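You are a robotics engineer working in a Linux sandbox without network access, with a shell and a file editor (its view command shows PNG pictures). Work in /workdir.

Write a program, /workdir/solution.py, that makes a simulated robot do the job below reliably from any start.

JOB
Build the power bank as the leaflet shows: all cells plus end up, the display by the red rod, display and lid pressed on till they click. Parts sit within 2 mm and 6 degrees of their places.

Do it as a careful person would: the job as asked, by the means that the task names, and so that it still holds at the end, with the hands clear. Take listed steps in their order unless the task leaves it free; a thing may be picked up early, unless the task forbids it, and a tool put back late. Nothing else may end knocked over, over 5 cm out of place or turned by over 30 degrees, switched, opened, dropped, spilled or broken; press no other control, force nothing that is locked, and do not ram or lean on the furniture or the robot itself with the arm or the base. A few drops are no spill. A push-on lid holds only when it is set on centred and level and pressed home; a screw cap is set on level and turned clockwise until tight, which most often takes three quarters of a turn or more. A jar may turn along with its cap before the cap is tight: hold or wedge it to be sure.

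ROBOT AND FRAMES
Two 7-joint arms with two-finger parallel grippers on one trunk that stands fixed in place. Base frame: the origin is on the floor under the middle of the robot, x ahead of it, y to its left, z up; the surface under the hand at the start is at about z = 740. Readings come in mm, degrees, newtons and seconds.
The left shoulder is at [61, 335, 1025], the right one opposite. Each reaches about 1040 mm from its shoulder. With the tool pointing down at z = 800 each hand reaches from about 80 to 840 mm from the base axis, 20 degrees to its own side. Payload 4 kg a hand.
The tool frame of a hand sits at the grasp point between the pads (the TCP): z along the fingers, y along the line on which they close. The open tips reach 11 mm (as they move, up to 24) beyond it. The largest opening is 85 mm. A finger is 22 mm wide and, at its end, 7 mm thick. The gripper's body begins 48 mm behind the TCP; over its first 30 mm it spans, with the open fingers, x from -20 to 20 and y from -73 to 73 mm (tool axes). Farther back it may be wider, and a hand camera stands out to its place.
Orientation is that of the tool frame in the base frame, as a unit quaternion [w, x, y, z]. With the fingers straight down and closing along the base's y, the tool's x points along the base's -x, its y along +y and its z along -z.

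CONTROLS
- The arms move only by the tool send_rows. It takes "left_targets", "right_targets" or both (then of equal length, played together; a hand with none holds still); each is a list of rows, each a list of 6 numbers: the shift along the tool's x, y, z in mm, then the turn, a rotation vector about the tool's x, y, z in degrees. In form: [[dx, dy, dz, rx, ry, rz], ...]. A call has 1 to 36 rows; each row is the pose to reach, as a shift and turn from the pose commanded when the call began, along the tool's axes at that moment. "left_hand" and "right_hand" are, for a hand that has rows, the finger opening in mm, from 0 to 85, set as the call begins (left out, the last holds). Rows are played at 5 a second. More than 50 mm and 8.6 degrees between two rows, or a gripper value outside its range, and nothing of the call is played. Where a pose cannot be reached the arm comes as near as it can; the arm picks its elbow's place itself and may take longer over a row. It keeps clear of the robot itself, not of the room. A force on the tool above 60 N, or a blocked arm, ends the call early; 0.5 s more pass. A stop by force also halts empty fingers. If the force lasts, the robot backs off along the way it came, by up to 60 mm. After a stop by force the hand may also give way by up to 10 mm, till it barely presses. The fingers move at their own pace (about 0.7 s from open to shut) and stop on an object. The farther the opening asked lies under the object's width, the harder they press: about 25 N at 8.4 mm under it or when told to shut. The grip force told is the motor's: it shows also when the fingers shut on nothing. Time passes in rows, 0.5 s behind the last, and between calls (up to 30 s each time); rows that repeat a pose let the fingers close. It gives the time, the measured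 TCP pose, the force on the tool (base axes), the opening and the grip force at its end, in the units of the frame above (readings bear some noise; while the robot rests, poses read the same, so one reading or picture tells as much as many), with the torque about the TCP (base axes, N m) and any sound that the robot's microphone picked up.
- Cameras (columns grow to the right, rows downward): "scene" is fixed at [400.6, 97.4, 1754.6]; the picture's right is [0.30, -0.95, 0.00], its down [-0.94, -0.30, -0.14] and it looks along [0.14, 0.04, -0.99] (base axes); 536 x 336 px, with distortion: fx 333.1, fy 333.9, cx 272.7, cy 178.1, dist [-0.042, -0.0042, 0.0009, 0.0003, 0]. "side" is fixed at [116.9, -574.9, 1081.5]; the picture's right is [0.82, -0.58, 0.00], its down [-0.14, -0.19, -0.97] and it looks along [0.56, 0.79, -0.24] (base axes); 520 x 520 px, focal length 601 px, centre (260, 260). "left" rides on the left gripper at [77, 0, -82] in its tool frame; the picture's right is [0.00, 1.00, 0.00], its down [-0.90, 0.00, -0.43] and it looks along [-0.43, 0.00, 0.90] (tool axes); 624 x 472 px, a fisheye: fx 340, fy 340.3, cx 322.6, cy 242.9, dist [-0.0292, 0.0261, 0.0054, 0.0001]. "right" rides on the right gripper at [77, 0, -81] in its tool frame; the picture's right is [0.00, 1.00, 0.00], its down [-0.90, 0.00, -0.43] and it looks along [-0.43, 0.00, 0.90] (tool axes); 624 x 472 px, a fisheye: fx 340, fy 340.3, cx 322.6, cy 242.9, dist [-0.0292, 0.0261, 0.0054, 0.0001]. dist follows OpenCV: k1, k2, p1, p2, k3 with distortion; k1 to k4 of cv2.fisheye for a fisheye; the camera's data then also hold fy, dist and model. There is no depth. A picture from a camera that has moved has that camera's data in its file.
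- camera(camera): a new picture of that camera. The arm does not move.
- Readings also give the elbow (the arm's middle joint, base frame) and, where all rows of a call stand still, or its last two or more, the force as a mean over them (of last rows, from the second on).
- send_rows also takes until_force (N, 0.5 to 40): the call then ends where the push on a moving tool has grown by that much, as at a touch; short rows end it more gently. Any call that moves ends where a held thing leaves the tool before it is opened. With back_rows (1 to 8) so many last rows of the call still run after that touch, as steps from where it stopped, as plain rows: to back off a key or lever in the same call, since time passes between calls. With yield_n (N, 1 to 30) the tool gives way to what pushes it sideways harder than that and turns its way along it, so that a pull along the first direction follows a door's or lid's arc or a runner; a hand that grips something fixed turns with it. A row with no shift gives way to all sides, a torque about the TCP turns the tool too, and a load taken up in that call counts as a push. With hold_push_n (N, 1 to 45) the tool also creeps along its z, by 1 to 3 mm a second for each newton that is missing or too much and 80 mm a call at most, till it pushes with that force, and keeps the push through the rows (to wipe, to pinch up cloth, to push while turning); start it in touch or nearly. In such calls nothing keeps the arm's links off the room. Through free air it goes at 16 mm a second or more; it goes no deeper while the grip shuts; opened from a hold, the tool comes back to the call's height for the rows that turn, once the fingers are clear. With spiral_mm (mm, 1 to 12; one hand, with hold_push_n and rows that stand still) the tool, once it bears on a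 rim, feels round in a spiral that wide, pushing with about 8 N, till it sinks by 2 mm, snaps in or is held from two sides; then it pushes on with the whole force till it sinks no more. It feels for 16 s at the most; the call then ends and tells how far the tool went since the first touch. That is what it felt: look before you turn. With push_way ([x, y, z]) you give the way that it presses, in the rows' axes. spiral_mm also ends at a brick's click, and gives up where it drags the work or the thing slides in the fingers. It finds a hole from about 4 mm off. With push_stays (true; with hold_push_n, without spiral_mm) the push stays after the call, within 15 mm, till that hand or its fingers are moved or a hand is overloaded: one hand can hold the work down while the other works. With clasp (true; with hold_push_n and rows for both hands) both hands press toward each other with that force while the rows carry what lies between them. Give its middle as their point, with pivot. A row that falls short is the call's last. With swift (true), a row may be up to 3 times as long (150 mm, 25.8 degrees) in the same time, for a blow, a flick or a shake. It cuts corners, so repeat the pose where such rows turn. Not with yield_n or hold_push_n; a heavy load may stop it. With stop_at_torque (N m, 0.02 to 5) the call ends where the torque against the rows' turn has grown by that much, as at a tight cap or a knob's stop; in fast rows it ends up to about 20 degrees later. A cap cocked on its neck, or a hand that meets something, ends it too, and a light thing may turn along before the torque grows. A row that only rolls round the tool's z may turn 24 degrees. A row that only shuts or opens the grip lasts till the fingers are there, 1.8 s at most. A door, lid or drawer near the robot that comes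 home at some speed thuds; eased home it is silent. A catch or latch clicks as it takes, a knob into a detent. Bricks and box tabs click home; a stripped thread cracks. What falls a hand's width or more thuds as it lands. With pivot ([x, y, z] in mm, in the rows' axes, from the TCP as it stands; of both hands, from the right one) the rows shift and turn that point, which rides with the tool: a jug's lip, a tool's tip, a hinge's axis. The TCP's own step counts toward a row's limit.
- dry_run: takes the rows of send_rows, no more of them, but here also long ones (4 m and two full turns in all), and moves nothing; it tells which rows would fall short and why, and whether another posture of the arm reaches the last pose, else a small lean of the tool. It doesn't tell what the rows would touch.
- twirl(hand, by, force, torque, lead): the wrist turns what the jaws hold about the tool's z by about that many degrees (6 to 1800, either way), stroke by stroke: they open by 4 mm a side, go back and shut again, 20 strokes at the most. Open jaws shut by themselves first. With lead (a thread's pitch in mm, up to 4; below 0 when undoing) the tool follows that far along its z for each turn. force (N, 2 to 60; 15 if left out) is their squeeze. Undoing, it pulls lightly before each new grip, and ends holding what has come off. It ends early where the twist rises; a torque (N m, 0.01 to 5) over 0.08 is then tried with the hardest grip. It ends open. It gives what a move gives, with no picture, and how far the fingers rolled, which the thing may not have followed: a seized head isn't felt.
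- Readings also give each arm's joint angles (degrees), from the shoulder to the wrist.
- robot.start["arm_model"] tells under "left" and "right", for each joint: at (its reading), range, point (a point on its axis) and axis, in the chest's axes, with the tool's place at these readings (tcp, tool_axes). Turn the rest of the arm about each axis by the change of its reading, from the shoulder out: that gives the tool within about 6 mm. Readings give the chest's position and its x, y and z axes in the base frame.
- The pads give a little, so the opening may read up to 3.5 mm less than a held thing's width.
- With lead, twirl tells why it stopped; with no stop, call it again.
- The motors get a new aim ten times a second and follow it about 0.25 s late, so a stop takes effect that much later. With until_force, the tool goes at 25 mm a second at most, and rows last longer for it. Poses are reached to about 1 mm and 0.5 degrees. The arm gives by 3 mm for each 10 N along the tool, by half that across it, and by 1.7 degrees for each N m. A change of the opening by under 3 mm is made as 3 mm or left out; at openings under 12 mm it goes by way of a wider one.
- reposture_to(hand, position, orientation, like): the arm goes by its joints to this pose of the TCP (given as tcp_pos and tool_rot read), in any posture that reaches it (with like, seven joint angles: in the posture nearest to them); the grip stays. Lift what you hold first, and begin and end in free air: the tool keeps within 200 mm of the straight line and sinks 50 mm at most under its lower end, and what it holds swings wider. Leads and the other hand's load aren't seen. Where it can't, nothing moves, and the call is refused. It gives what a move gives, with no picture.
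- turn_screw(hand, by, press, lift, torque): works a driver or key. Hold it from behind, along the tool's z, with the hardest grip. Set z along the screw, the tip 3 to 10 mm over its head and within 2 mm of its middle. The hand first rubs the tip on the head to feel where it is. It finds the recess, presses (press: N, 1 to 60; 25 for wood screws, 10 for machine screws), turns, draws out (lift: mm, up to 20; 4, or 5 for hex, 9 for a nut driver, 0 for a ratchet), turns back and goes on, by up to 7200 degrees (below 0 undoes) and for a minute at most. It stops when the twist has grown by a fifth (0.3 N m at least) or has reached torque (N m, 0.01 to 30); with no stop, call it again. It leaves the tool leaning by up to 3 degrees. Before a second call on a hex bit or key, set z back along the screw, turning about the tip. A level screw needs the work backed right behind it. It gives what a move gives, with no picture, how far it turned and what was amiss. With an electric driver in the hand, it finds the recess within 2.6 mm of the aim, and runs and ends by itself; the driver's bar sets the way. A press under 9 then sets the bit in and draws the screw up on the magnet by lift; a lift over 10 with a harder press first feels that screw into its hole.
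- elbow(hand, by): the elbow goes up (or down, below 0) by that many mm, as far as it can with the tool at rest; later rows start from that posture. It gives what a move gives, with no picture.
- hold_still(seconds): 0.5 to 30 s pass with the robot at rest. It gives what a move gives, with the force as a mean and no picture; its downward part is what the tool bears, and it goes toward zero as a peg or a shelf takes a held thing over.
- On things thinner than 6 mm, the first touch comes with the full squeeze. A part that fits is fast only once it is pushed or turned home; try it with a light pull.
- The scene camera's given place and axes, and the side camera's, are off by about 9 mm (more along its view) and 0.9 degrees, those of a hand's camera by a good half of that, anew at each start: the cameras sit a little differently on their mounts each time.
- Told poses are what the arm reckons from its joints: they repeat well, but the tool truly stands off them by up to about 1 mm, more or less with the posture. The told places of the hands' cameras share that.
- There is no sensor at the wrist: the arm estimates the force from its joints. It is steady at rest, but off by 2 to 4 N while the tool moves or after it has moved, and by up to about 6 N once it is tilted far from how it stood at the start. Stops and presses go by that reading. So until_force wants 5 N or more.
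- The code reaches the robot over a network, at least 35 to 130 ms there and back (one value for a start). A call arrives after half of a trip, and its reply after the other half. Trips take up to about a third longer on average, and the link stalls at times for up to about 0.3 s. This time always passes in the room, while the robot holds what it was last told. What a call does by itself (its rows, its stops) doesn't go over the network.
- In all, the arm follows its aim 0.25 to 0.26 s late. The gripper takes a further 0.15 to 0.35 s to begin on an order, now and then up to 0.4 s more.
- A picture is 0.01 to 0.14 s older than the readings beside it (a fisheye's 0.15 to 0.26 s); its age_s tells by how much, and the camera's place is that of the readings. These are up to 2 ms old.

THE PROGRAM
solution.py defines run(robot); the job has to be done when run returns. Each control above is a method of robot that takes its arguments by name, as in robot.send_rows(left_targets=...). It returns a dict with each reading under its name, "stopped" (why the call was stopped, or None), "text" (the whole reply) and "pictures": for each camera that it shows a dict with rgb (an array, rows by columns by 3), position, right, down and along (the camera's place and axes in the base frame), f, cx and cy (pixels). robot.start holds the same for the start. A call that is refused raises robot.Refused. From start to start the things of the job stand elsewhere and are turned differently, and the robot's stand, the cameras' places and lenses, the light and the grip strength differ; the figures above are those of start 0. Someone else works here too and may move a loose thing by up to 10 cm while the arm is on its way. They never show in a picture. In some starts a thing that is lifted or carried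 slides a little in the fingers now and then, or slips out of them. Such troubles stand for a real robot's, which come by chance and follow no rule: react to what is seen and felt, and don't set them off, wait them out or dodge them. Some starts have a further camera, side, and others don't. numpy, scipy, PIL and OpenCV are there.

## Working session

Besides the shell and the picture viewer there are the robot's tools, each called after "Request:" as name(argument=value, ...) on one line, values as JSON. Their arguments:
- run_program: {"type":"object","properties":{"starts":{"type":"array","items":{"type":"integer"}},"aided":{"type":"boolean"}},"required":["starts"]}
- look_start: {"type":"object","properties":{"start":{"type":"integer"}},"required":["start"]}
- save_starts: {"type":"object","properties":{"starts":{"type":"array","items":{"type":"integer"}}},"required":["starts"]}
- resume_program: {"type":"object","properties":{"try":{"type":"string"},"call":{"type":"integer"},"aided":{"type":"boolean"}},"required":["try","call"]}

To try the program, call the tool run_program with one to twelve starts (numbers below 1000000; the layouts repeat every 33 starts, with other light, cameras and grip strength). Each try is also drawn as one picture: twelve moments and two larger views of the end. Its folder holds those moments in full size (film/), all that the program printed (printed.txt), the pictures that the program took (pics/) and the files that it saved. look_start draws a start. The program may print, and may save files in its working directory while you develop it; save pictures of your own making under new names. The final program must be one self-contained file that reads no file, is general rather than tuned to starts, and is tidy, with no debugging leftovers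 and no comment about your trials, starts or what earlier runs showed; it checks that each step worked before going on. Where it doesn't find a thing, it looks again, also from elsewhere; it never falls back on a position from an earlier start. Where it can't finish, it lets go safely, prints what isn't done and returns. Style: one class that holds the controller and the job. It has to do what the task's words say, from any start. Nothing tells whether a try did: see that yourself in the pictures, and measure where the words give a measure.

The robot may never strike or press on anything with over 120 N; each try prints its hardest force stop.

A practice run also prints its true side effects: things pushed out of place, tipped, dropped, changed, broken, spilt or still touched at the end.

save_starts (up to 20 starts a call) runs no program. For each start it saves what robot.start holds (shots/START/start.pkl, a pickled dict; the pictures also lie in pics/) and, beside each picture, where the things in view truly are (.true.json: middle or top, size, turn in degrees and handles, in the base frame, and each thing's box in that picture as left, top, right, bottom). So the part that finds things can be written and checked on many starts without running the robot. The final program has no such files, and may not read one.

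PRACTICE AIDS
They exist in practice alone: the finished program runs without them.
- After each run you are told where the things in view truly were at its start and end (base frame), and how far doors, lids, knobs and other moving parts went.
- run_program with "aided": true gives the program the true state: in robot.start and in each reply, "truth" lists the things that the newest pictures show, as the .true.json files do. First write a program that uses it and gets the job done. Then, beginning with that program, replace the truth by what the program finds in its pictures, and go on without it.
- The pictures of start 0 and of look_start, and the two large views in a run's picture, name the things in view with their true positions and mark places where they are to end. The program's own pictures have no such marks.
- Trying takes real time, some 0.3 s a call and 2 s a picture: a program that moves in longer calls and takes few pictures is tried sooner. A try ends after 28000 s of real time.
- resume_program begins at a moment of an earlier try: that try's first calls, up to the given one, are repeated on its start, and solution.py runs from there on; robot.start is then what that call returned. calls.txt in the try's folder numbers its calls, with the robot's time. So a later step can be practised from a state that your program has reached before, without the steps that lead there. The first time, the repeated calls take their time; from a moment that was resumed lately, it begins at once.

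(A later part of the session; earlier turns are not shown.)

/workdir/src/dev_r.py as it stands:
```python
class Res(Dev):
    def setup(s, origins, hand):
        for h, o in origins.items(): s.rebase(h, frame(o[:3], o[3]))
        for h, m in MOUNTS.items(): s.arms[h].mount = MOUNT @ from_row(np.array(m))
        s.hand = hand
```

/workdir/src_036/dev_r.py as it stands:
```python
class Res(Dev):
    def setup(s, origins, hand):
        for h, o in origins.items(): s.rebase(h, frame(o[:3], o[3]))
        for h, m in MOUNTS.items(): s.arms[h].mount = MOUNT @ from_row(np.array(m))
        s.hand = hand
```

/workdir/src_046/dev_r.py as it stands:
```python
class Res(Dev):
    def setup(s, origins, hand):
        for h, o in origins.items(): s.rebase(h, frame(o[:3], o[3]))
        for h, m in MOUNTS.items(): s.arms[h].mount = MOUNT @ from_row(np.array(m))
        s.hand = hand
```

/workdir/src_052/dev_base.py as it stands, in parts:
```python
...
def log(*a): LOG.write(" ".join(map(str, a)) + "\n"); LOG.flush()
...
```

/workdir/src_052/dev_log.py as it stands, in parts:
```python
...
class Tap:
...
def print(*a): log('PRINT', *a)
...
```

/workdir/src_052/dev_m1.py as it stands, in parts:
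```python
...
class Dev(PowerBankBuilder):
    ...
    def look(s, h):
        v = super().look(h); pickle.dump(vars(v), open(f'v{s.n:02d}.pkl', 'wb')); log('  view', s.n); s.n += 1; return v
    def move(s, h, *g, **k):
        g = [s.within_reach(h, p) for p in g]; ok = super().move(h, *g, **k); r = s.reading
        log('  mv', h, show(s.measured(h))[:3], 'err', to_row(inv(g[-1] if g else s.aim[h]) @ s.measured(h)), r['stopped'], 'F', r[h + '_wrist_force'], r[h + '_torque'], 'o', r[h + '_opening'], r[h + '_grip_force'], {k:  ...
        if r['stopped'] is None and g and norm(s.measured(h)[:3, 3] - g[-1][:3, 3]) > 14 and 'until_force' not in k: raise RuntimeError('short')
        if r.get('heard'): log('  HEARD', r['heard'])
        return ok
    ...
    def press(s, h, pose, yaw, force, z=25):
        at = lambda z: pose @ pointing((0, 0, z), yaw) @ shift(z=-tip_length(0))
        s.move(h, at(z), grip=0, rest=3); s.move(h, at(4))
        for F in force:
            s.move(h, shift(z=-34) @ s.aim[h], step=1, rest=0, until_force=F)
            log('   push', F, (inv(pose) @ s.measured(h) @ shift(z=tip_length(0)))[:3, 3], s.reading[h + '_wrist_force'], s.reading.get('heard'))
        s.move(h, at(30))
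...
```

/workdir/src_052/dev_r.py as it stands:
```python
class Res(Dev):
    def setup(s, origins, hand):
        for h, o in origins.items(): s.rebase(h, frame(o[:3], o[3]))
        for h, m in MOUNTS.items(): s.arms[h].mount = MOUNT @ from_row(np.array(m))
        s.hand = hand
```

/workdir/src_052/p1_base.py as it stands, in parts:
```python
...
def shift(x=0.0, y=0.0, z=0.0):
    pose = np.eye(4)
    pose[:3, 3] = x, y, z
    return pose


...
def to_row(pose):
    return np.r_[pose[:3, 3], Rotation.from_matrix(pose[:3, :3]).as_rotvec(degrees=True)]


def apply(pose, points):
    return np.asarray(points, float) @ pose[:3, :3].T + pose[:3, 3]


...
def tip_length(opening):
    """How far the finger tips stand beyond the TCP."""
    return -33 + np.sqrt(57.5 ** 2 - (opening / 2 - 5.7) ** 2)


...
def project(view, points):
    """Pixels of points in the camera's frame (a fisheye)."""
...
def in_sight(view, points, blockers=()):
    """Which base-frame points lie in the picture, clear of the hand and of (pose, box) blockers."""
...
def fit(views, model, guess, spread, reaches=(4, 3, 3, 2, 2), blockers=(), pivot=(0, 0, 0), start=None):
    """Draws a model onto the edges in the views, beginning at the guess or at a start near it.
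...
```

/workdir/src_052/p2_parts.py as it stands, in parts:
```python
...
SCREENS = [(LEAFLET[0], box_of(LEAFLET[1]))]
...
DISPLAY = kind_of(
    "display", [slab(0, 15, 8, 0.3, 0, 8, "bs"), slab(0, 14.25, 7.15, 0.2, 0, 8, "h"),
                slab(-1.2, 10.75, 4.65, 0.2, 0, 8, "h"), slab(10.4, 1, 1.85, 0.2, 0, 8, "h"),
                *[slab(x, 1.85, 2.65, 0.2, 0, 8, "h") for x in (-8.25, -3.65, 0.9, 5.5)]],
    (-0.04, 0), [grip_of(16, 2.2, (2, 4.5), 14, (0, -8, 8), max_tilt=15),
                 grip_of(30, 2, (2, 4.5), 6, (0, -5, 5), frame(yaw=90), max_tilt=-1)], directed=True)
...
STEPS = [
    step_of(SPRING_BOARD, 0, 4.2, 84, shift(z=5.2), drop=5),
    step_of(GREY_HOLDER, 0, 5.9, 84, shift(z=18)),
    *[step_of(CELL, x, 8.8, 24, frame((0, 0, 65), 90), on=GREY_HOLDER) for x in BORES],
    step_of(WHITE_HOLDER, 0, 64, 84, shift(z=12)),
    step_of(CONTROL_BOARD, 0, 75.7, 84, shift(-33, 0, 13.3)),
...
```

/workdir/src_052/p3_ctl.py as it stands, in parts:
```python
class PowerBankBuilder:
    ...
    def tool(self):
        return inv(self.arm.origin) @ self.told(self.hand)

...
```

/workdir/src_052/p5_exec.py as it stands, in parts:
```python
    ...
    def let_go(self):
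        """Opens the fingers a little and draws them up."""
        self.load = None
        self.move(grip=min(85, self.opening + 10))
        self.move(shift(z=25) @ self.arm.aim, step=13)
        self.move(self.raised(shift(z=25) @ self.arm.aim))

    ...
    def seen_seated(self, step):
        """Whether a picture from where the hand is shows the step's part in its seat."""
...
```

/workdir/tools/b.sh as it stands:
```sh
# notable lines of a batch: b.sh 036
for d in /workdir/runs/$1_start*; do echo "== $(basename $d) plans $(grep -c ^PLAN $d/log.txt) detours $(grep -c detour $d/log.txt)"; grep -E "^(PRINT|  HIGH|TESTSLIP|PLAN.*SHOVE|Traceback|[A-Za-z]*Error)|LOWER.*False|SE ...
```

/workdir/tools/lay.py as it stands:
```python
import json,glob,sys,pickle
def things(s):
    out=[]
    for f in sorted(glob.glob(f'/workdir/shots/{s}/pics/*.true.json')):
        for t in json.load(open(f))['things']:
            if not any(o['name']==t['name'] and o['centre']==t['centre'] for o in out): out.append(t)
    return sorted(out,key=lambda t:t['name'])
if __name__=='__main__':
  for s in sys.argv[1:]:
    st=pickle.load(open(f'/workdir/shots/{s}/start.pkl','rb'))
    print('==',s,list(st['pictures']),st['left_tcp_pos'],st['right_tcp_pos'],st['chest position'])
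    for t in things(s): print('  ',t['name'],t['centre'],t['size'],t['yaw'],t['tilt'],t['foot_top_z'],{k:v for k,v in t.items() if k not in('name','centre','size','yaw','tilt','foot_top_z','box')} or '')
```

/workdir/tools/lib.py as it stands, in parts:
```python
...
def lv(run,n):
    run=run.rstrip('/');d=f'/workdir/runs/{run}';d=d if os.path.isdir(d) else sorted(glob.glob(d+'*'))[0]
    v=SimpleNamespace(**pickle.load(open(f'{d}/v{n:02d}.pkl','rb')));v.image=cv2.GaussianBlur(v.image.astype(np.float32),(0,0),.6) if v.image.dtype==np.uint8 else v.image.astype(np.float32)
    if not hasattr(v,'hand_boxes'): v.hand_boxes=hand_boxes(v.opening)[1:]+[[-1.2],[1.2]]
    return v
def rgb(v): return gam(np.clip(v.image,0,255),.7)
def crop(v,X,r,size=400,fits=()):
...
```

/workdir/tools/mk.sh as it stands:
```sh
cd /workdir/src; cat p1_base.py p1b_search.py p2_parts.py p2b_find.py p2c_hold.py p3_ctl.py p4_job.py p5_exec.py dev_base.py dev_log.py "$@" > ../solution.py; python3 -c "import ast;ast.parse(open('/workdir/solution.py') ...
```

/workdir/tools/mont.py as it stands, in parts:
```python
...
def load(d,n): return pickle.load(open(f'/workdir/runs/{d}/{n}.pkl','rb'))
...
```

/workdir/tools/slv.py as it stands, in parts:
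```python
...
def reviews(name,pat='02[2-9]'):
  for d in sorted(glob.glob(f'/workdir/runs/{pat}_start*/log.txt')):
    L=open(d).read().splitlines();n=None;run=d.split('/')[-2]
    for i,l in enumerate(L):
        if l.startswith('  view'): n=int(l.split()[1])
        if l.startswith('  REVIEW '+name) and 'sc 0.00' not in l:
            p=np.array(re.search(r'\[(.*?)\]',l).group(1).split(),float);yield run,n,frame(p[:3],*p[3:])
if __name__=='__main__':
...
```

```bash
cd /workdir; bash tools/b.sh 052 150 22
```

```text
== 052_start486 plans 20 detours 3
      2 PRINT Setback: the cell slipped out of the fingers
      1   REVIEW white holder False [-214.81    9.61  -10.71    0.02   -0.07    0.3 ] sc 0.87 st 0.01
== 052_start487 plans 16 detours 1
      1 PRINT Setback: the grey holder slipped out of the fingers
      5   FELT display False
      1 PRINT Setback: the display does not sit in its place
      3 PRINT Setback: there is no way to take the display
      1 PRINT Not fitted: display
      1 PRINT Not fitted: button
      1 PRINT Not fitted: sleeve
      1 PRINT Not fitted: lid
== 052_start488 plans 16 detours 2
== 052_start489 plans 14 detours 0
== 052_start490 plans 16 detours 1
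== 052_start491 plans 16 detours 2
== 052_start492 plans 19 detours 3
      2 PRINT Setback: the cell slipped out of the fingers
== 052_start493 plans 18 detours 3
      1 PRINT Setback: the control board slipped out of the fingers
      1 PRINT Setback: the display slipped out of the fingers
== 052_start494 plans 21 detours 5
      1 PRINT Setback: the cell slipped out of the fingers
      1 PLAN 11 button call 495 ('SHOVE', 'button', 'right', array([ 1.37, 37.93,  1.87]), array([ 358.81,  123.37,   13.37,   -1.09,   19.3 , -177.02])) 3s
== 052_start495 plans 15 detours 1
      1   SEATED cell False
== 052_start496 plans 21 detours 6
      1   REVIEW white holder False [-214.29    9.46  -10.55   -0.01    0.03   -0.02] sc 0.89 st 0.02
== 052_start497 plans 23 detours 7
      1   REVIEW cell False [-147.83  100.25   -1.48 -179.79   89.98   -0.23] sc 0.75 st 0.01
      1   REVIEW cell False [-144.69  127.27  -10.51    0.      0.13    0.05] sc 0.57 st 0.01
```

```bash
cd /workdir; n=$(grep -n "^PLAN 10" runs/052_start487/log.txt | head -1 | cut -d: -f1); tail -n +$n runs/052_start487/log.txt | cut -c1-185 | head -130
```

```text
PLAN 10 display call 364 ('display', 'right', (0, 0, -15, 180), 0, 'cost 8.5', ('detour', array([  0. , 100. , -10.5,  90. ,   0. ,   0. ]))) 1s
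  mv r call 366 t 664 [270.46 197.68 135.17  35.02] e [0.37 0.11 1.22]    F [-1.3, -0.5, -1.4] o 85.2  load None
  view 80 t 665
    fit display sc 0.53 n 218 pose [274.83 201.32 -10.53  35.79  -0.    -0.  ] d [ 0.04  0.43 -0.03 -0.   -0.    0.74]
    fit display sc 0.50 n 218 pose [ 275.11  201.52  -10.51 -144.16   -0.      0.  ] d [-0.38 -0.43 -0.01  0.   -0.    0.78]
    fit display sc 0.53 n 218 pose [274.82 201.31 -10.45  35.79   0.02  -0.06] d [ 0.02  0.42 -0.02 -0.   -0.    0.73]
  REVIEW display True [274.83 201.32 -10.53  35.79  -0.    -0.  ] sc 0.53 st 0.01
  mv r call 370 t 671 [270.56 197.18  32.77  35.84] e [0.18 0.86 1.03] 9   F [-1.0, -0.7, -0.4] o 30.0  load None
  view 81 t 672
    fit display sc 0.67 n 218 pose [274.97 201.22 -10.77  35.79  -0.08   0.01] d [ 0.05 -0.17 -0.25  0.01 -0.07 -0.  ]
  mv r call 373 t 674 [270.16 197.28  18.17  35.82] e [0.18 0.55 0.02] 9   F [-1.0, -1.1, -0.2] o 30.0  load None
  mv r call 374 t 675 [270.06 197.38  18.07  35.82] e [0.13 0.41 0.11]    F [-1.1, -1.1, -0.2] o 16.0  load None
  mv r call 375 t 676 [270.06 197.38  18.07  35.83] e [0.13 0.41 0.11]    F [-1.1, -1.1, -0.3] o 16.0  load None
  view 82 t 677
    fit display sc 0.64 n 180 pose [275.18 201.12 -10.67  35.78   0.08  -0.03] d [ 0.21  0.05 -0.13 -0.01 -0.01 -0.06]
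  HAND display [ 0.21  0.05 -0.13 -0.01 -0.01 -0.06] 
  view 83 t 689
    fit display sc 0.71 n 180 pose [-0.41 99.88 19.37 89.8   0.5  -0.07] d [-0.02  0.03 -0.15 -0.01  0.35  0.02]
    fit display sc 0.71 n 180 pose [-0.39 99.72 18.65 89.83  0.48 -0.06] d [-0.18  0.01  1.63  0.    0.33  0.05]
    fit display sc 0.66 n 180 pose [-0.35 99.47 16.92 89.91  0.37 -0.03] d [-0.44 -0.03  2.39  0.03  0.23  0.13]
    fit display sc 0.37 n 186 pose [ -0.19 100.01  11.72  89.77   0.24  -0.06] d [ 0.1  -0.19 -0.3  -0.    0.09 -0.01]
    fit display sc 0.34 n 195 pose [-0.22 99.99  9.48 89.79  0.66 -0.06] d [ 0.09 -0.15 -0.05  0.    0.51  0.01]
    fit display sc 0.35 n 201 pose [-0.35 99.88  7.09 89.8  -0.14 -0.06] d [-0.03 -0.02  0.06  0.   -0.28  0.02]
  HAND display [-0.02  0.03 -0.15 -0.01  0.35  0.02] 
  mv r call 383 t 690 [-0.27 93.39 48.17 89.82] e [-0.11 -0.37  0.15]    F [-1.4, -0.9, -1.1] o 16.0  load [-0.29 99.9  19.32 89.75  0.05 -0.11]
  mv r call 384 t 692 [ 0.23 93.49 27.77 89.8 ] e [-0.12  0.13  0.56] 9   F [-1.8, -1.8, 0.5] o 16.0  load [  0.15 100.    -1.08  89.77   0.05   0.01]
  mv r call 385 t 693 [ 0.13 93.49 17.77 89.8 ] e [ 0.14  0.03 -0.41] 6   F [-0.5, -1.5, 2.1] o 16.0  load [  0.05 100.   -11.08  89.77   0.05   0.01]
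  mv r call 386 t 695 [ 0.13 93.39 16.97 89.82] e [-0.16  0.03  0.34]    F [-0.9, -0.7, -0.8] o 26.0  load None
PLAN 10 display call 388 ('display', 'left', (0, 0, 0, 180), 0, 'cost 0.5', 'direct') 0s
  view 84 t 706
    fit display sc 0.52 n 218 pose [ -0.13 100.06 -10.5   90.27   0.     0.  ] d [0.06 0.13 0.   0.   0.   0.27]
    fit display sc 0.59 n 218 pose [ -0.2   99.09 -10.5  -90.02  -0.     0.  ] d [ 0.91 -0.2   0.    0.   -0.   -0.02]
    fit display sc 0.61 n 218 pose [ -0.28  99.1  -10.5   89.81   0.     0.  ] d [ 0.    0.07 -0.    0.    0.   -0.18]
  REVIEW display True [ -0.28  99.1  -10.5   89.81   0.     0.  ] sc 0.61 st 0.01
  mv l call 394 t 713 [-0.72 98.98 31.86 89.76] e [-0.12 -0.45 -0.14] 9   F [0.6, -0.6, -0.9] o 29.6  load None
  view 85 t 714
    fit display sc 0.63 n 218 pose [ -0.25 100.03 -10.86  89.88  -0.07  -0.03] d [ 0.93 -0.03 -0.36 -0.03 -0.08  0.07]
  mv l call 397 t 716 [-0.62 99.38 16.26 89.76] e [ 0.28 -0.35 -0.11] 9   F [0.9, -0.1, 0.0] o 29.6  load None
  mv l call 398 t 717 [-0.42 99.28 16.16 89.76] e [ 0.18 -0.15 -0.01]    F [0.9, 0.2, 0.0] o 16.0  load None
  mv l call 399 t 719 [-0.42 99.28 16.16 89.76] e [ 0.18 -0.15 -0.01]    F [0.8, 0.2, -0.1] o 16.0  load None
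  view 86 t 720
    fit display sc 0.38 n 181 pose [ -0.45  98.93 -10.43  89.66   0.03   0.04] d [-0.16  0.    0.07 -0.01 -0.01 -0.05]
  HAND display [-0.16  0.    0.07 -0.01 -0.01 -0.05] 
  view 87 t 728
    fit display sc 0.36 n 182 pose [42.1  43.83 95.12  0.24 -0.42  0.16] d [ 0.01 -0.09 -0.24 -0.   -0.34 -0.03]
    fit display sc 0.56 n 180 pose [42.06 43.98 92.36  0.2   0.9   0.14] d [-0.03  0.06 -0.51 -0.02  0.99 -0.07]
    fit display sc 0.53 n 181 pose [42.15 44.09 90.85  0.2  -1.96  0.13] d [ 0.06  0.17  0.49 -0.03 -1.87 -0.06]
    fit display sc 0.42 n 181 pose [42.08 44.17 88.19  0.21 -0.23  0.13] d [-0.    0.25  0.32 -0.03 -0.14 -0.05]
    fit display sc 0.35 n 184 pose [42.07 44.21 85.6   0.24  0.23  0.11] d [-0.01  0.3   0.23 -0.04  0.31 -0.03]
    fit display sc 0.34 n 186 pose [42.03 44.17 83.94  0.24 -0.02  0.11] d [-0.05  0.26  1.07 -0.04  0.07 -0.03]
  HAND display [-0.03  0.05 -3.01 -0.02  0.99 -0.07] 
    fit jig sc 0.75 n 237 pose [ 0.45  0.21  0.06  0.09 -0.01 -0.02] d [ 0.45  0.21  0.06 -0.02 -0.01  0.09]
    fit control board sc 0.67 n 176 pose [ 0.51  0.43 75.88  0.02 -0.05 -0.03] d [ 0.07  0.2   0.12 -0.02 -0.04 -0.07]
  mv l call 407 t 732 [ 42.55   1.24 112.66  -0.11] e [ 0.23 -0.86 -2.33] 6   F [0.3, -0.4, 2.3] o 16.0  load [42.6   1.3  83.06 -0.23  0.16 -0.02]
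  LOWER display (np.float64(1.0),) True
  mv l call 408 t 733 [ 42.65   1.24 113.46  -0.11] e [ 0.09 -0.    0.4 ]    F [1.2, -0.6, -0.5] o 16.0  load [42.66  1.26 83.86 -0.23  0.24 -0.1 ]
  mv l call 409 t 734 [ 42.65   1.24 113.56  -0.11] e [ 0.08 -0.    0.21]    F [1.3, -0.8, -0.5] o 25.6  load None
  mv l call 411 t 736 [ 42.35   1.64 164.26  -0.11] e [-0.16 -0.33 -0.34]    F [0.1, -0.4, 0.8] o 25.6  load None
  mv l call 413 t 740 [ 41.95   0.04 117.76  -0.11] e [-0.05 -0.04  0.76] 9   F [-0.6, 0.0, 1.2] o 0.0  load None
  mv l call 414 t 744 [ 42.25   0.64 108.76  -0.11] e [  0.25  -0.64 -10.24] 8 STOP  F [-0.5, 0.1, 1.1] o 0.0  load None
  mv l call 415 t 745 [ 42.25   0.54 108.66  -0.11] e [ 0.06 -0.02 -1.9 ] 15   F [0.4, 0.3, 3.5] o 0.0  load None
  mv l call 416 t 746 [ 42.25   0.64 108.66  -0.11] e [ 0.12 -0.24 -3.9 ] 15   F [0.1, -0.4, 5.8] o 0.0  load None
  mv l call 417 t 747 [ 42.25   0.64 108.56  -0.11] e [ 0.18 -0.36 -5.8 ] 15   F [-0.6, 0.3, 9.1] o 0.0  load None
  mv l call 418 t 748 [ 42.25   0.64 108.56  -0.11] e [ 0.24 -0.48 -7.8 ] 15   F [-1.7, 0.6, 12.0] o 0.0  load None
  mv l call 419 t 749 [ 42.25   0.64 108.46  -0.11] e [ 0.3 -0.6 -9.7] 15   F [-2.8, 1.3, 15.4] o 0.0  load None
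  mv l call 420 t 750 [ 42.25   0.94 108.36  -0.11] e [  0.36  -1.02 -11.6 ] 15   F [-2.7, 1.8, 18.2] o 0.0  load None
  mv l call 421 t 752 [ 42.45   1.74 108.56  -0.11] e [  0.62  -1.95 -13.81] 15   F [-3.3, 1.8, 22.7] o 0.0  load None
  mv l call 422 t 753 [ 42.44   2.24 108.56  -0.11] e [  0.67  -2.57 -15.81] 15   F [-3.4, 2.7, 24.2] o 0.0  load None
  mv l call 423 t 754 [ 40.76  -1.26 142.96  -0.11] e [-1.01  0.9  -0.2 ]    F [0.0, 0.3, 0.5] o 0.0  load None
  FELT display False
  mv l call 425 t 756 [ 41.85  -0.06 118.06  -0.11] e [-0.15  0.06  0.46] 9   F [0.5, 0.1, 1.2] o 0.0  load None
  mv l call 426 t 760 [ 42.05   0.64 108.96  -0.11] e [  0.05  -0.64 -10.44] 8 STOP  F [-0.6, 1.5, 2.0] o 0.0  load None
  mv l call 427 t 761 [ 42.15   0.64 108.76  -0.11] e [ 0.16 -0.25 -1.8 ] 15   F [0.1, 1.6, 4.6] o 0.0  load None
  mv l call 428 t 762 [ 42.15   0.54 108.76  -0.11] e [ 0.22 -0.39 -3.8 ] 15   F [0.3, 2.2, 7.5] o 0.0  load None
  mv l call 429 t 764 [ 42.05   0.54 108.66  -0.11] e [ 0.18 -0.64 -5.7 ] 15   F [-0.3, 1.5, 10.2] o 0.0  load None
  mv l call 430 t 765 [ 42.05   0.64 108.56  -0.11] e [ 0.24 -0.99 -7.6 ] 15   F [-1.2, 2.0, 13.4] o 0.0  load None
  mv l call 431 t 766 [ 42.05   0.64 108.56  -0.11] e [ 0.3  -1.23 -9.6 ] 15   F [-2.3, 2.5, 16.5] o 0.0  load None
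  mv l call 432 t 767 [ 42.05   0.74 108.46  -0.11] e [  0.36  -1.58 -11.5 ] 15   F [-3.6, 3.0, 19.6] o 0.0  load None
  mv l call 433 t 768 [ 42.15   0.54 108.46  -0.11] e [  0.52  -1.63 -13.5 ] 15   F [-3.1, 3.7, 22.1] o 0.0  load None
  mv l call 434 t 769 [ 42.35   0.34 108.26  -0.11] e [  0.78  -1.68 -15.3 ] 15   F [-4.2, 4.2, 25.7] o 0.0  load None
  FELT display False
  mv l call 437 t 773 [ 41.75  -0.16 118.46   0.38] e [-0.25  0.16  0.06] 9   F [1.2, -0.9, 1.5] o 0.0  load None
  mv l call 438 t 777 [ 41.55   0.34 108.76   0.38] e [ -0.45  -0.34 -10.24] 8 STOP  F [1.1, 0.8, 2.0] o 0.0  load None
  mv l call 439 t 778 [ 41.65   0.44 108.66   0.38] e [ 0.16 -0.11 -1.9 ] 15   F [0.5, 1.1, 4.6] o 0.0  load None
  mv l call 440 t 779 [ 41.65   0.34 108.66   0.38] e [ 0.22 -0.03 -3.9 ] 15   F [0.6, 1.6, 7.5] o 0.0  load None
  mv l call 441 t 780 [ 41.65   0.54 108.56   0.38] e [ 0.27 -0.24 -5.8 ] 15   F [-1.2, 2.6, 10.7] o 0.0  load None
  mv l call 442 t 782 [ 41.75   1.04 108.56   0.38] e [ 0.43 -0.75 -7.8 ] 15   F [-1.7, 1.2, 13.3] o 0.0  load None
  mv l call 443 t 783 [ 41.65   1.34 108.46   0.38] e [ 0.39 -1.07 -9.69] 15   F [-2.4, 1.2, 16.5] o 0.0  load None
  mv l call 444 t 784 [ 41.75   1.04 108.46   0.38] e [  0.55  -0.78 -11.7 ] 15   F [-2.8, 1.9, 19.8] o 0.0  load None
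  mv l call 445 t 785 [ 41.75   1.44 108.46   0.38] e [  0.61  -1.2  -13.69] 15   F [-3.2, 1.9, 22.6] o 0.0  load None
  mv l call 446 t 786 [ 41.95   1.84 108.46   0.06] e [  0.87  -1.61 -15.69] 15   F [-5.1, 3.0, 25.4] o 0.0  load None
  FELT display False
  mv l call 449 t 790 [ 42.45  -0.46 118.36  -0.11] e [0.45 0.46 0.16] 9   F [-1.3, -0.4, 0.9] o 0.0  load None
  mv l call 450 t 794 [ 42.65   0.34 108.86  -0.11] e [  0.65  -0.34 -10.34] 8 STOP  F [1.1, -1.1, 2.6] o 0.0  load None
  mv l call 451 t 795 [ 42.65   0.44 108.76  -0.11] e [ 0.19 -0.23 -1.9 ] 15   F [0.4, -1.0, 5.4] o 0.0  load None
  mv l call 452 t 796 [ 42.65   0.44 108.66  -0.11] e [ 0.39 -0.35 -3.8 ] 15   F [0.2, -1.6, 7.9] o 0.0  load None
  mv l call 453 t 797 [ 42.65   0.34 108.56  -0.11] e [ 0.59 -0.38 -5.7 ] 15   F [0.3, -1.1, 11.0] o 0.0  load None
  mv l call 454 t 798 [ 42.65   0.44 108.46  -0.11] e [ 0.78 -0.61 -7.6 ] 15   F [-0.7, -0.7, 13.3] o 0.0  load None
  mv l call 455 t 799 [ 42.55   0.44 108.46  -0.11] e [ 0.88 -0.73 -9.6 ] 15   F [-1.6, 0.3, 17.2] o 0.0  load None
  mv l call 456 t 800 [ 42.55   0.74 108.46  -0.11] e [  1.07  -1.16 -11.6 ] 15   F [-2.1, -1.0, 19.7] o 0.0  load None
  mv l call 457 t 802 [ 42.45   1.24 108.56  -0.11] e [  1.16  -1.78 -13.7 ] 15   F [-2.8, -0.4, 23.0] o 0.0  load None
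  mv l call 458 t 803 [ 42.45   1.34 108.46  -0.11] e [  1.35  -2.01 -15.6 ] 15   F [-3.7, 0.9, 25.5] o 0.0  load None
  FELT display False
  mv l call 461 t 806 [ 41.45  -0.06 118.36  -0.11] e [-0.55  0.06  0.16] 9   F [-0.1, 0.1, 1.5] o 0.0  load None
  mv l call 462 t 810 [ 41.45   0.34 108.96  -0.11] e [ -0.55  -0.34 -10.44] 8 STOP  F [0.1, 1.4, 2.2] o 0.0  load None
  mv l call 463 t 811 [ 41.55   0.44 108.86  -0.11] e [ 0.02 -0.22 -1.9 ] 15   F [-0.4, 1.9, 4.7] o 0.0  load None
  mv l call 464 t 812 [ 41.55   0.44 108.76  -0.11] e [-0.05 -0.34 -3.8 ] 15   F [-0.1, 2.2, 7.3] o 0.0  load None
  mv l call 465 t 814 [ 41.55   0.44 108.66  -0.11] e [-0.13 -0.45 -5.7 ] 15   F [-0.7, 2.6, 9.9] o 0.0  load None
  mv l call 466 t 815 [ 41.55   0.44 108.56  -0.11] e [-0.21 -0.57 -7.6 ] 15   F [-1.9, 3.2, 13.5] o 0.0  load None
  mv l call 467 t 816 [ 41.55   0.84 108.56  -0.11] e [-0.29 -1.09 -9.61] 15   F [-2.2, 3.4, 15.4] o 0.0  load None
  mv l call 468 t 817 [ 41.85   0.94 108.46  -0.11] e [ -0.07  -1.31 -11.51] 15   F [-3.0, 3.9, 19.6] o 0.0  load None
  mv l call 469 t 818 [ 41.85   1.24 108.46  -0.11] e [ -0.14  -1.73 -13.51] 15   F [-3.3, 4.0, 22.4] o 0.0  load None
  mv l call 470 t 819 [ 41.85   1.94 108.56   0.05] e [ -0.22  -2.54 -15.61] 15   F [-3.8, 4.4, 25.8] o 0.0  load None
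  FELT display False
PRINT Setback: the display does not sit in its place
  mv l call 472 t 822 [ 42.36  -0.86 142.36   0.38] e [0.13 0.09 0.25]    F [-0.2, 0.7, 1.0] o 10.0  load None
  mv l call 474 t 824 [ 43.06  -1.25 192.76   0.38] e [ 0.69  0.53 -0.07]    F [1.3, 0.4, 0.3] o 10.0  load None
  view 88 t 829
  view 89 t 833
  view 90 t 836
  view 91 t 839
  view 92 t 847
  view 93 t 850
  view 94 t 854
  view 95 t 857
    fit button sc 0.71 n 178 pose [322.1  131.17 -10.42   0.    -0.02  -0.  ] d [ 0.12 -0.01  0.08 -0.   -0.02  0.  ]
    fit button sc 0.72 n 178 pose [322.   131.14 -10.27   0.    -0.02  -0.01] d [ 0.02 -0.05  0.05 -0.   -0.02  0.  ]
    fit sleeve sc 0.62 n 1361 pose [-298.89  157.68  -11.83   47.38    0.09   -0.01] d [ 0.3   0.19 -1.33 -0.01  0.09 -0.01]
    fit sleeve sc 0.61 n 1361 pose [-298.88  157.66  -12.13   47.39    0.03   -0.05] d [ 0.29  0.18 -0.34 -0.   -0.08  0.  ]
    fit lid sc 0.67 n 1569 pose [-257.7   -82.44  -11.1    21.86    0.01    0.37] d [ 0.2   0.16 -0.6   0.37  0.01  0.07]
```

```bash
cd /workdir/tools; export OMP_NUM_THREADS=1 OPENBLAS_NUM_THREADS=1; grep -h -B1 "LOWER display" ../runs/052_start4*/log.txt | grep "mv" | cut -c1-170; grep -h "HAND display" ../runs/052_start4*/log.txt | awk '{print}' | cut -c1-70 | awk 'NR<40' | tr '\n' ';' | cut -c1-1500; cat > t487.py <<'E'
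from lib import *
from PIL import Image
ims=[]
for n,X,r in ((85,(0,100,-5),60),(86,(0,100,-5),60),(87,(42,44,97),70)):
    ims.append(crop(lv('052_start487',n),np.array(X,float),r,420))
for n in range(88,96):
    v=lv('052_start487',n);X=np.array((35,-48,-6.))
    if in_sight(v,X[None],SCREENS)[0] and len(ims)<6: print(n,norm(v.camera[:3,3]-X));ims.append(crop(v,X,45,420))
while len(ims)<6: ims.append(ims[0]*0)
Image.fromarray(np.vstack([np.hstack(ims[:3]),np.hstack(ims[3:6])]).astype(np.uint8)).save('/tmp/a.png')
E
python3 t487.py
```

```text
  mv l call 482 t 851 [ 42.48   0.3  110.78 179.77] e [-0.06  0.31 -2.36] 6 STOP  F [-0.7, 0.4, 2.2] o 16.1  load [42.35  0.25 82.83 -0.09  0.1  -0.03]
  mv l call 407 t 732 [ 42.55   1.24 112.66  -0.11] e [ 0.23 -0.86 -2.33] 6   F [0.3, -0.4, 2.3] o 16.0  load [42.6   1.3  83.06 -0.23  0.16 -0.02]
  mv l call 365 t 688 [ 41.78   1.12 108.81  -0.06] e [-0.17 -0.2  -1.73] 6   F [0.5, -0.4, 4.9] o 16.1  load [41.6   0.86 82.32 -0.07  0.04  0.04]
  mv r call 341 t 637 [ 48.15   0.55 111.02 179.8 ] e [ 0.53  0.27 -1.57] 6   F [-2.1, -3.0, 1.8] o 16.0  load [41.67  0.65 82.45 -0.27  0.14 -0.06]
  mv l call 377 t 682 [ 41.66   1.06 109.27   0.05] e [-0.02 -0.35 -1.94] 6 STOP  F [-0.4, 0.8, 1.6] o 15.9  load [41.62  1.03 82.62 -0.05  0.18 -0.1 ]
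  mv l call 389 t 728 [ 41.07   0.59 109.3    0.05] e [-0.28 -0.06 -1.88] 6   F [1.4, -0.9, 4.3] o 16.0  load [41.56  0.72 82.63  0.07 -0.22  0.29]
  mv r call 501 t 952 [ 42.06  -0.08 110.26 179.98] e [-0.19 -0.42 -1.73] 6   F [0.1, 0.3, 3.6] o 16.0  load [42.48 -0.35 83.19 -0.1   0.15 -0.04]
  mv l call 448 t 829 [  42.51    0.74  108.74 -179.91] e [-0.76  0.39 -1.64] 6   F [-0.1, 2.4, 2.7] o 16.0  load [42.79  0.62 82.35  0.09 -0.04  0.13]
  mv r call 478 t 925 [ 47.84   0.51 110.65 179.94] e [ 0.78  0.24 -1.79] 6 STOP  F [0.0, 0.2, 3.9] o 16.0  load [41.97  0.42 83.01 -0.07 -0.11 -0.26]
  mv l call 368 t 699 [ 43.78  -0.01 109.27 179.75] e [ 0.13  0.21 -1.4 ] 6   F [0.7, 0.0, 4.4] o 16.1  load [42.31  0.05 82.16 -0.09  0.02  0.27]
  mv l call 473 t 914 [ 42.5    0.09 109.34   0.01] e [ 0.19 -0.13 -1.69] 6   F [0.9, 0.3, 3.6] o 16.0  load [42.11  0.2  82.5  -0.06 -0.17 -0.01]
  mv r call 456 t 895 [ 41.88  -0.02 109.88 179.54] e [-0.16  0.03 -1.74] 6   F [-0.4, -1.2, 0.7] o 16.0  load [42.15  0.14 82.67 -0.31 -0.    0.16]
  HAND display [ 0.05  0.05 -0.03 -0.03  0.04 -0.05] ;  HAND display [-0.05  0.01 -0.05 -0.01  1.09  0.02] ;  HAND display [ 0.16  0.02  0.07  0.   -0.02  0.03] ;  HAND display [-0.02 -0.07 -1.49 -0.03 -0.04  0.11] ;  HAND display [ 0.21  0.05 -0.13 -0.01 -0.01 -0.06] ;  HAND display [-0.02  0.03 -0.15 -0.01  0.35  0.02] ;  HAND display [-0.16  0.    0.07 -0.01 -0.01 -0.05] ;  HAND display [-0.03  0.05 -3.01 -0.02  0.99 -0.07] ;  HAND display [ 0.42 -0.12 -0.01 -0.01  0.07 -0.07] ;  HAND display [-0.21  0.03 -0.16 -0.    1.11 -0.06] ;  HAND display [-0.29 -0.21 -0.05  0.01 -0.03 -0.02] ;  HAND display [-0.01 -0.05 -0.01  0.02  0.07  0.  ] ;  HAND display [ 0.21  0.03  0.08  0.02 -0.07 -0.02] ;  HAND display [-0.    0.1   0.25  0.04 -0.47 -0.09] ;  HAND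 display [-0.29  0.09 -0.08  0.02 -0.09  0.  ] ;  HAND display [ 0.03 -0.03 -0.08  0.    0.08  0.03] ;  HAND display [-0.19  0.15  0.11 -0.03  0.09 -0.06] ;  HAND display [-0.04 -0.14  0.03  0.01  0.66 -0.04] ;  HAND display [ 0.12 -0.05  0.06  0.03 -0.    0.01] ;  HAND display [ 0.05  0.1   0.16  0.01 -0.59 -0.04] ;  HAND display [-0.09 -0.01 -0.03 -0.01  0.01  0.05] ;  HAND display [ 0.03 -0.01 -0.19 -0.03 -0.56 -0.02] ;  HAND display [ 0.74 -0.17  0.32  0.03 -0.04 -0.06] ;  HAND display [ 0.08 -0.06  0.21  0.01 -0.37 -0.03] ;  HAND display [-0.06  0.14 -0.09  0.07  0.02  0.03] ;  HAND display [-0.01 -0.09 -0.03  0.   -0.04 -0.13] ;  HAND display [ 0.03 -0.07 -0.13 -0.07 -0.21 -0.06] ;  HAND display [ 0.3  -0.05  0.02  0.02  0
88 388.6297496588509
89 499.7690603873014
90 448.29369785385103
```

View /tmp/a.png

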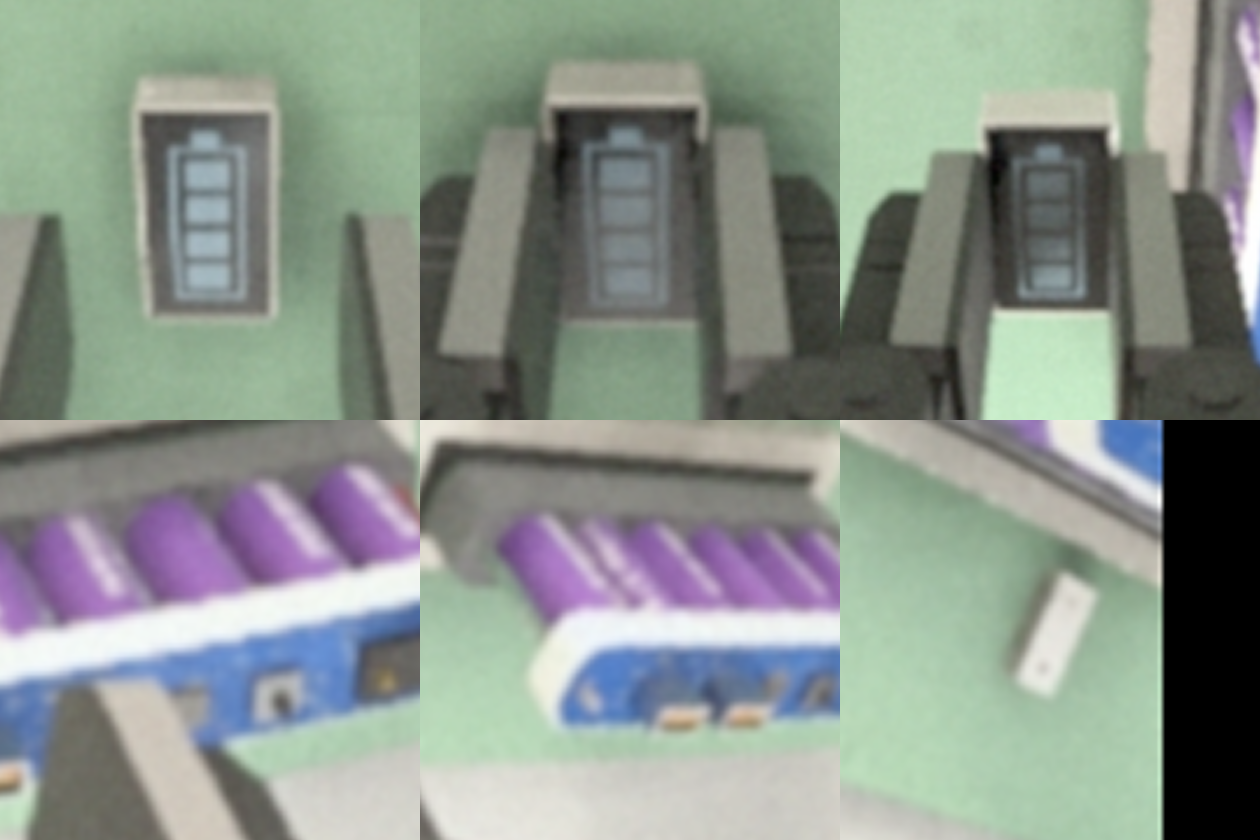

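```bash
cd /workdir/tools; export OMP_NUM_THREADS=1 OPENBLAS_NUM_THREADS=1; sed -n '/^def fit/,$p' ../src/p1_base.py; cat > t487.py <<'E'
from lib import *
from PIL import Image
a,b=lv('052_start487',86),lv('052_start487',87)
c=project(a,apply(inv(a.camera),a.tool@a.load[1]@np.array([0,0,4,1.])[:,None]).ravel()[:3] if 0 else apply(inv(a.camera)@a.tool@a.load[1],(0,0,4)))
x,y=int(c[0]),int(c[1])
ims=[cv2.resize(rgb(v)[y-55:y+55,x-40:x+40],None,fx=7,fy=7,interpolation=cv2.INTER_CUBIC) for v in (a,b)]
Image.fromarray(np.hstack(ims).astype(np.uint8)).save('/tmp/a.png')
pivot = apply(inv(a.load[1]), (0, 0, tip_length(16) - 3))
for v in (a,b):
  for dx in (-1.5,-1,-.5,0,.5,1,1.5):
    g=v.tool@a.load[1]@shift(x=dx)
    f=fit([v],DISPLAY.model,g,(0.7,0.3,0.5,0.5,0.5,0.5),pivot=pivot)
    print(dx,round(f.score,2),to_row(inv(v.tool@a.load[1])@f.pose))
E
python3 t487.py
```

```text
def fit(views, model, guess, spread, reaches=(4, 3, 3, 2, 2), blockers=(), pivot=(0, 0, 0), start=None):
    """Draws a model onto the edges in the views, beginning at the guess or at a start near it.

    spread tells how far the guess may be off at the pivot, as a row in the part's frame. The
    result has the pose and its score: the share of visible edge points that lie on an edge.
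    """
    lever = np.eye(6)
    lever[:3, 3:] = np.radians(np.cross(pivot, np.eye(3)))
    stiffness = lever.T @ np.diag(1 / np.square(np.asarray(spread, float))) @ lever
    pose = guess if start is None else start
    for reach in reaches:
        matches = [m for m in (match(view, model, pose, reach, blockers) for view in views) if m]
        if not matches:
            return SimpleNamespace(pose=guess, score=0.0, matches=[])
        jacobian, offsets, weights, contrast = (
            np.concatenate([getattr(m, name) for m in matches])
            for name in ("jacobian", "offsets", "weights", "contrast"))
        strayed, step = to_row(inv(guess) @ pose), np.zeros(6)
        for scale in reach / np.array([2, 3, 5, 6]):
            trust = weights / (1 + ((offsets - jacobian @ step) / scale) ** 2) ** 2
            step = np.linalg.solve(jacobian.T @ (jacobian * trust[:, None]) + stiffness,
                                   jacobian.T @ (trust * offsets) - stiffness @ strayed)
        pose = pose @ from_row(step)
    on_edge = np.exp(-((offsets - jacobian @ step) / 0.8) ** 2) * np.clip(contrast / 12, 0, 1)
    return SimpleNamespace(pose=pose, score=on_edge.mean(), matches=matches, guess=guess, spread=spread)


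def improved(found, views, model, hops, blockers=()):
    """Hops a fit off look-alike edges for as long as that raises its score."""
    while found.score > 0.3:
        other = max((fit(views, model, found.guess, found.spread, (3, 2, 2), blockers,
                         start=found.pose @ shift(*(sign * np.array(hop))))
                     for hop in hops for sign in (1, -1)), key=lambda other: other.score)
        if other.score < found.score + 0.02:
            break
        found = other
    return found


-1.5 0.4 [-1.01  0.03 -0.25 -0.   -0.07 -0.02]
-1 0.4 [-0.86  0.01 -0.11 -0.   -0.07 -0.03]
-0.5 0.4 [-0.66  0.    0.05 -0.   -0.02 -0.03]
0 0.38 [-0.16  0.    0.07 -0.01 -0.01 -0.05]
0.5 0.57 [ 1.08 -0.08 -0.41 -0.02 -0.06 -0.06]
1 0.55 [ 1.2  -0.07 -0.28 -0.01 -0.1  -0.05]
1.5 0.54 [ 1.31 -0.07 -0.15 -0.01 -0.14 -0.04]
-1.5 0.35 [-1.58 -0.2   0.01  0.01  0.02 -0.03]
-1 0.35 [-0.42 -0.16 -0.36 -0.01 -0.12 -0.03]
-0.5 0.35 [-0.14 -0.12 -0.18  0.   -0.01 -0.02]
0 0.36 [ 0.01 -0.03 -0.03 -0.   -0.01 -0.05]
0.5 0.37 [ 0.19 -0.03  0.13 -0.    0.05 -0.04]
1 0.49 [ 1.74 -0.05 -0.33  0.01 -0.03  0.02]
1.5 0.49 [ 1.85  0.03 -0.21 -0.02 -0.08 -0.09]
```

View /tmp/a.png

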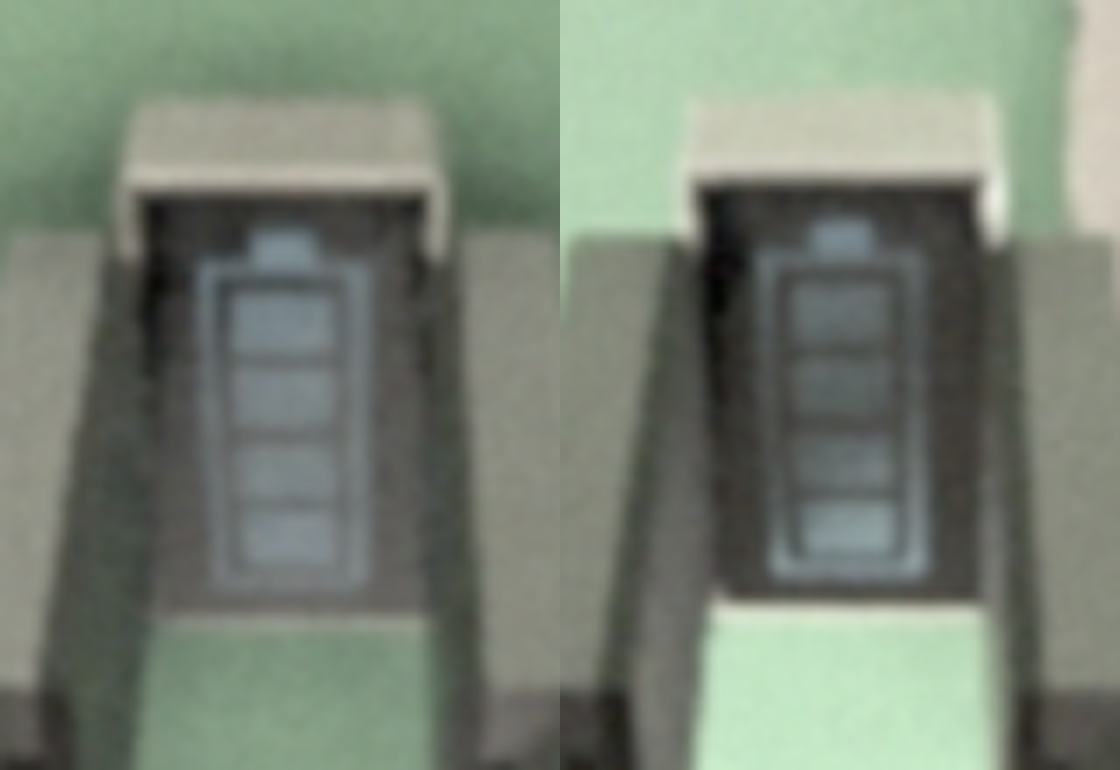

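```bash
cd /workdir; grep -h "^CAL" runs/052_start488/log.txt; cat > src/dev_x.py <<'E'
MOUNTS = {}
def run(robot):
    s = Res(Tap(robot)); s.setup(ORG, 'left')
    s.built = STEPS[:10]
    s.press(np.zeros(2))
    log('clicked', s.clicked)
    s.move(s.tool)
    s.move(s.tool)
    s.look()
    s.let_go()
    log(s.seen_seated(STEPS[10]))
E
python3 - <<'E'
import re
L=[l for l in open('/workdir/runs/052_start488/log.txt') if l.startswith('CAL')]
O={};M={}
for l in L:
    a,b=re.findall(r'\[(.*?)\]',l);h=l.split()[1];O[h]=list(map(float,a.split()))[:4];M[h]=list(map(float,b.split()))
s=open('/workdir/src/dev_x.py').read().replace('MOUNTS = {}',f'MOUNTS = {M}\nORG = {O}')
open('/workdir/src/dev_x.py','w').write(s)
E
bash tools/mk.sh dev_r.py dev_x.py; grep -n -B3 -A14 "LOWER display" runs/052_start488/log.txt | cut -c1-170
```

```text
CAL left [619.65 181.08 756.19 -90.11   0.     0.  ] [ 1.4   3.6   2.91 -0.53 -0.52  0.59]
CAL right [619.59 180.58 756.34 -90.01   0.     0.  ] [ 3.82 -0.68  5.49  0.04 -0.31  0.17]
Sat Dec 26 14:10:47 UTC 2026
512-    fit jig sc 0.80 n 224 pose [ 0.44  0.27 -0.07  0.06 -0.01 -0.02] d [ 0.44  0.27 -0.07 -0.02 -0.01  0.06]
513-    fit control board sc 0.65 n 168 pose [-0.2   0.56 75.74  0.11 -0.07  0.02] d [-0.63  0.28  0.11  0.03 -0.06  0.05]
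514-  mv l call 365 t 688 [ 41.78   1.12 108.81  -0.06] e [-0.17 -0.2  -1.73] 6   F [0.5, -0.4, 4.9] o 16.1  load [41.6   0.86 82.32 -0.07  0.04  0.04]
515:  LOWER display (np.float64(1.0),) True
516-  mv l call 366 t 690 [ 41.48   0.92 109.71  -0.06] e [-0.3  0.2  0.3]    F [1.3, -0.5, 0.9] o 16.1  load [41.3   0.66 83.22 -0.07  0.04  0.04]
517-  mv l call 367 t 691 [ 41.48   0.92 109.81  -0.06] e [-0.23  0.16  0.13]    F [1.6, -0.2, 0.9] o 25.9  load None
518-  mv l call 369 t 693 [ 42.38   0.93 160.01  -0.06] e [ 0.69  0.16 -0.13]    F [-0.1, 1.1, -1.0] o 25.9  load None
519-  mv l call 371 t 696 [ 41.98  -0.38 118.11  -0.06] e [-0.02  0.38  0.41] 9   F [-0.4, 0.5, -0.5] o 0.0  load None
520-  mv l call 372 t 699 [ 42.48   0.73 114.61  -0.06] e [  0.48  -0.73 -16.09] 8 STOP  F [0.3, 0.4, 1.7] o 0.0  load None
521-  mv l call 373 t 700 [ 42.48   0.43 114.51  -0.06] e [ 0.05  0.17 -1.9 ] 15   F [1.2, 1.0, 5.0] o 0.0  load None
522-  mv l call 374 t 701 [ 42.48   0.43 114.31  -0.06] e [ 0.09  0.04 -3.7 ] 15   F [1.7, 0.5, 7.0] o 0.0  load None
523-  mv l call 375 t 702 [ 42.68   0.63 114.11  -0.06] e [ 0.34 -0.3  -5.5 ] 15   F [1.5, 0.7, 9.2] o 0.0  load None
524-  mv l call 376 t 704 [ 42.48   1.23 113.91  -0.06] e [ 0.18 -1.03 -7.3 ] 15   F [0.7, -0.6, 11.9] o 0.0  load None
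525-  mv l call 377 t 705 [ 42.48   1.13 113.91  -0.06] e [ 0.23 -1.06 -9.3 ] 15   F [-0.7, 0.6, 14.6] o 0.0  load None
526-  mv l call 378 t 706 [ 42.48   1.03 113.81   0.02] e [  0.27  -1.09 -11.2 ] 15   F [0.1, 0.5, 16.0] o 0.0  load None
527-  mv l call 379 t 708 [ 42.88   1.33 112.31   0.02] e [  0.72  -1.53 -11.7 ] 15   F [-1.1, 1.3, 16.8] o 0.0 snap load None
528-  mv l call 380 t 709 [ 43.08   1.73 112.21   0.02] e [  0.96  -2.06 -13.6 ] 15   F [-1.7, 1.6, 19.7] o 0.0  load None
529-  FELT display True
```

Request:
resume_program(try="052_start488", call=365)

```text
start 488: the program ran to its end; ended at 707 s after 16 calls; force stops 0; side effects: none; picture: runs/053_start488/film.png
truly, at the start (base frame, mm): green spring board middle [730.0, -35.0, 755.0], turned -90.0 degrees; tall grey cell holder middle [690.0, 395.0, 755.0], turned -90.0 degrees; purple cell middle [498.0, -44.0, 772.0], turned 12.0 degrees; purple cell middle [551.0, -55.0, 778.0], turned -150.0 degrees; purple cell middle [560.0, -90.0, 778.0], turned -90.0 degrees; purple cell middle [615.0, 20.0, 778.0], turned -90.0 degrees; purple cell middle [615.0, -35.0, 778.0], turned -90.0 degrees; purple cell middle [615.0, -90.0, 778.0], turned -90.0 degrees; white cell holder middle [630.0, 395.0, 752.0], turned -90.0 degrees; blue control board middle [724.0, -167.0, 751.0], turned 175.0 degrees; orange button middle [662.0, 152.0, 751.0], turned -45.0 degrees; aluminium sleeve middle [783.0, 486.0, 790.0], turned -85.0 degrees; charge display middle [792.0, -77.0, 750.0], turned -21.0 degrees; black port lid middle [532.0, 441.0, 750.0], turned 83.0 degrees; black end cap middle [620.0, 180.0, 795.0], turned -90.0 degrees; green job board middle [675.0, 180.0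, 759.0], turned -90.0 degrees
truly, at the end (base frame, mm): green spring board middle [621.0, 180.0, 763.0], turned -90.0 degrees; tall grey cell holder middle [620.0, 180.0, 771.0], turned -90.0 degrees; purple cell middle [620.0, 149.0, 798.0], turned 162.0 degrees; purple cell middle [620.0, 170.0, 798.0], turned 0.0 degrees; purple cell middle [620.0, 191.0, 798.0], turned 75.0 degrees; purple cell middle [621.0, 233.0, 798.0], turned 60.0 degrees; purple cell middle [620.0, 128.0, 798.0], turned 60.0 degrees; purple cell middle [621.0, 212.0, 798.0], turned -15.0 degrees; white cell holder middle [620.0, 180.0, 827.0], turned -90.0 degrees; blue control board middle [621.0, 180.0, 839.0], turned -90.0 degrees; orange button middle [662.0, 152.0, 751.0], turned -45.0 degrees; aluminium sleeve middle [783.0, 486.0, 790.0], turned -85.0 degrees; charge display middle [621.0, 138.0, 842.0], turned -90.0 degrees; black port lid middle [532.0, 441.0, 750.0], turned 83.0 degrees; black end cap middle [620.0, 180.0, 795.0], turned -90.0 degrees; green job board middle [675.0, 180.0, 759.0], turned -90.0 degrees
```

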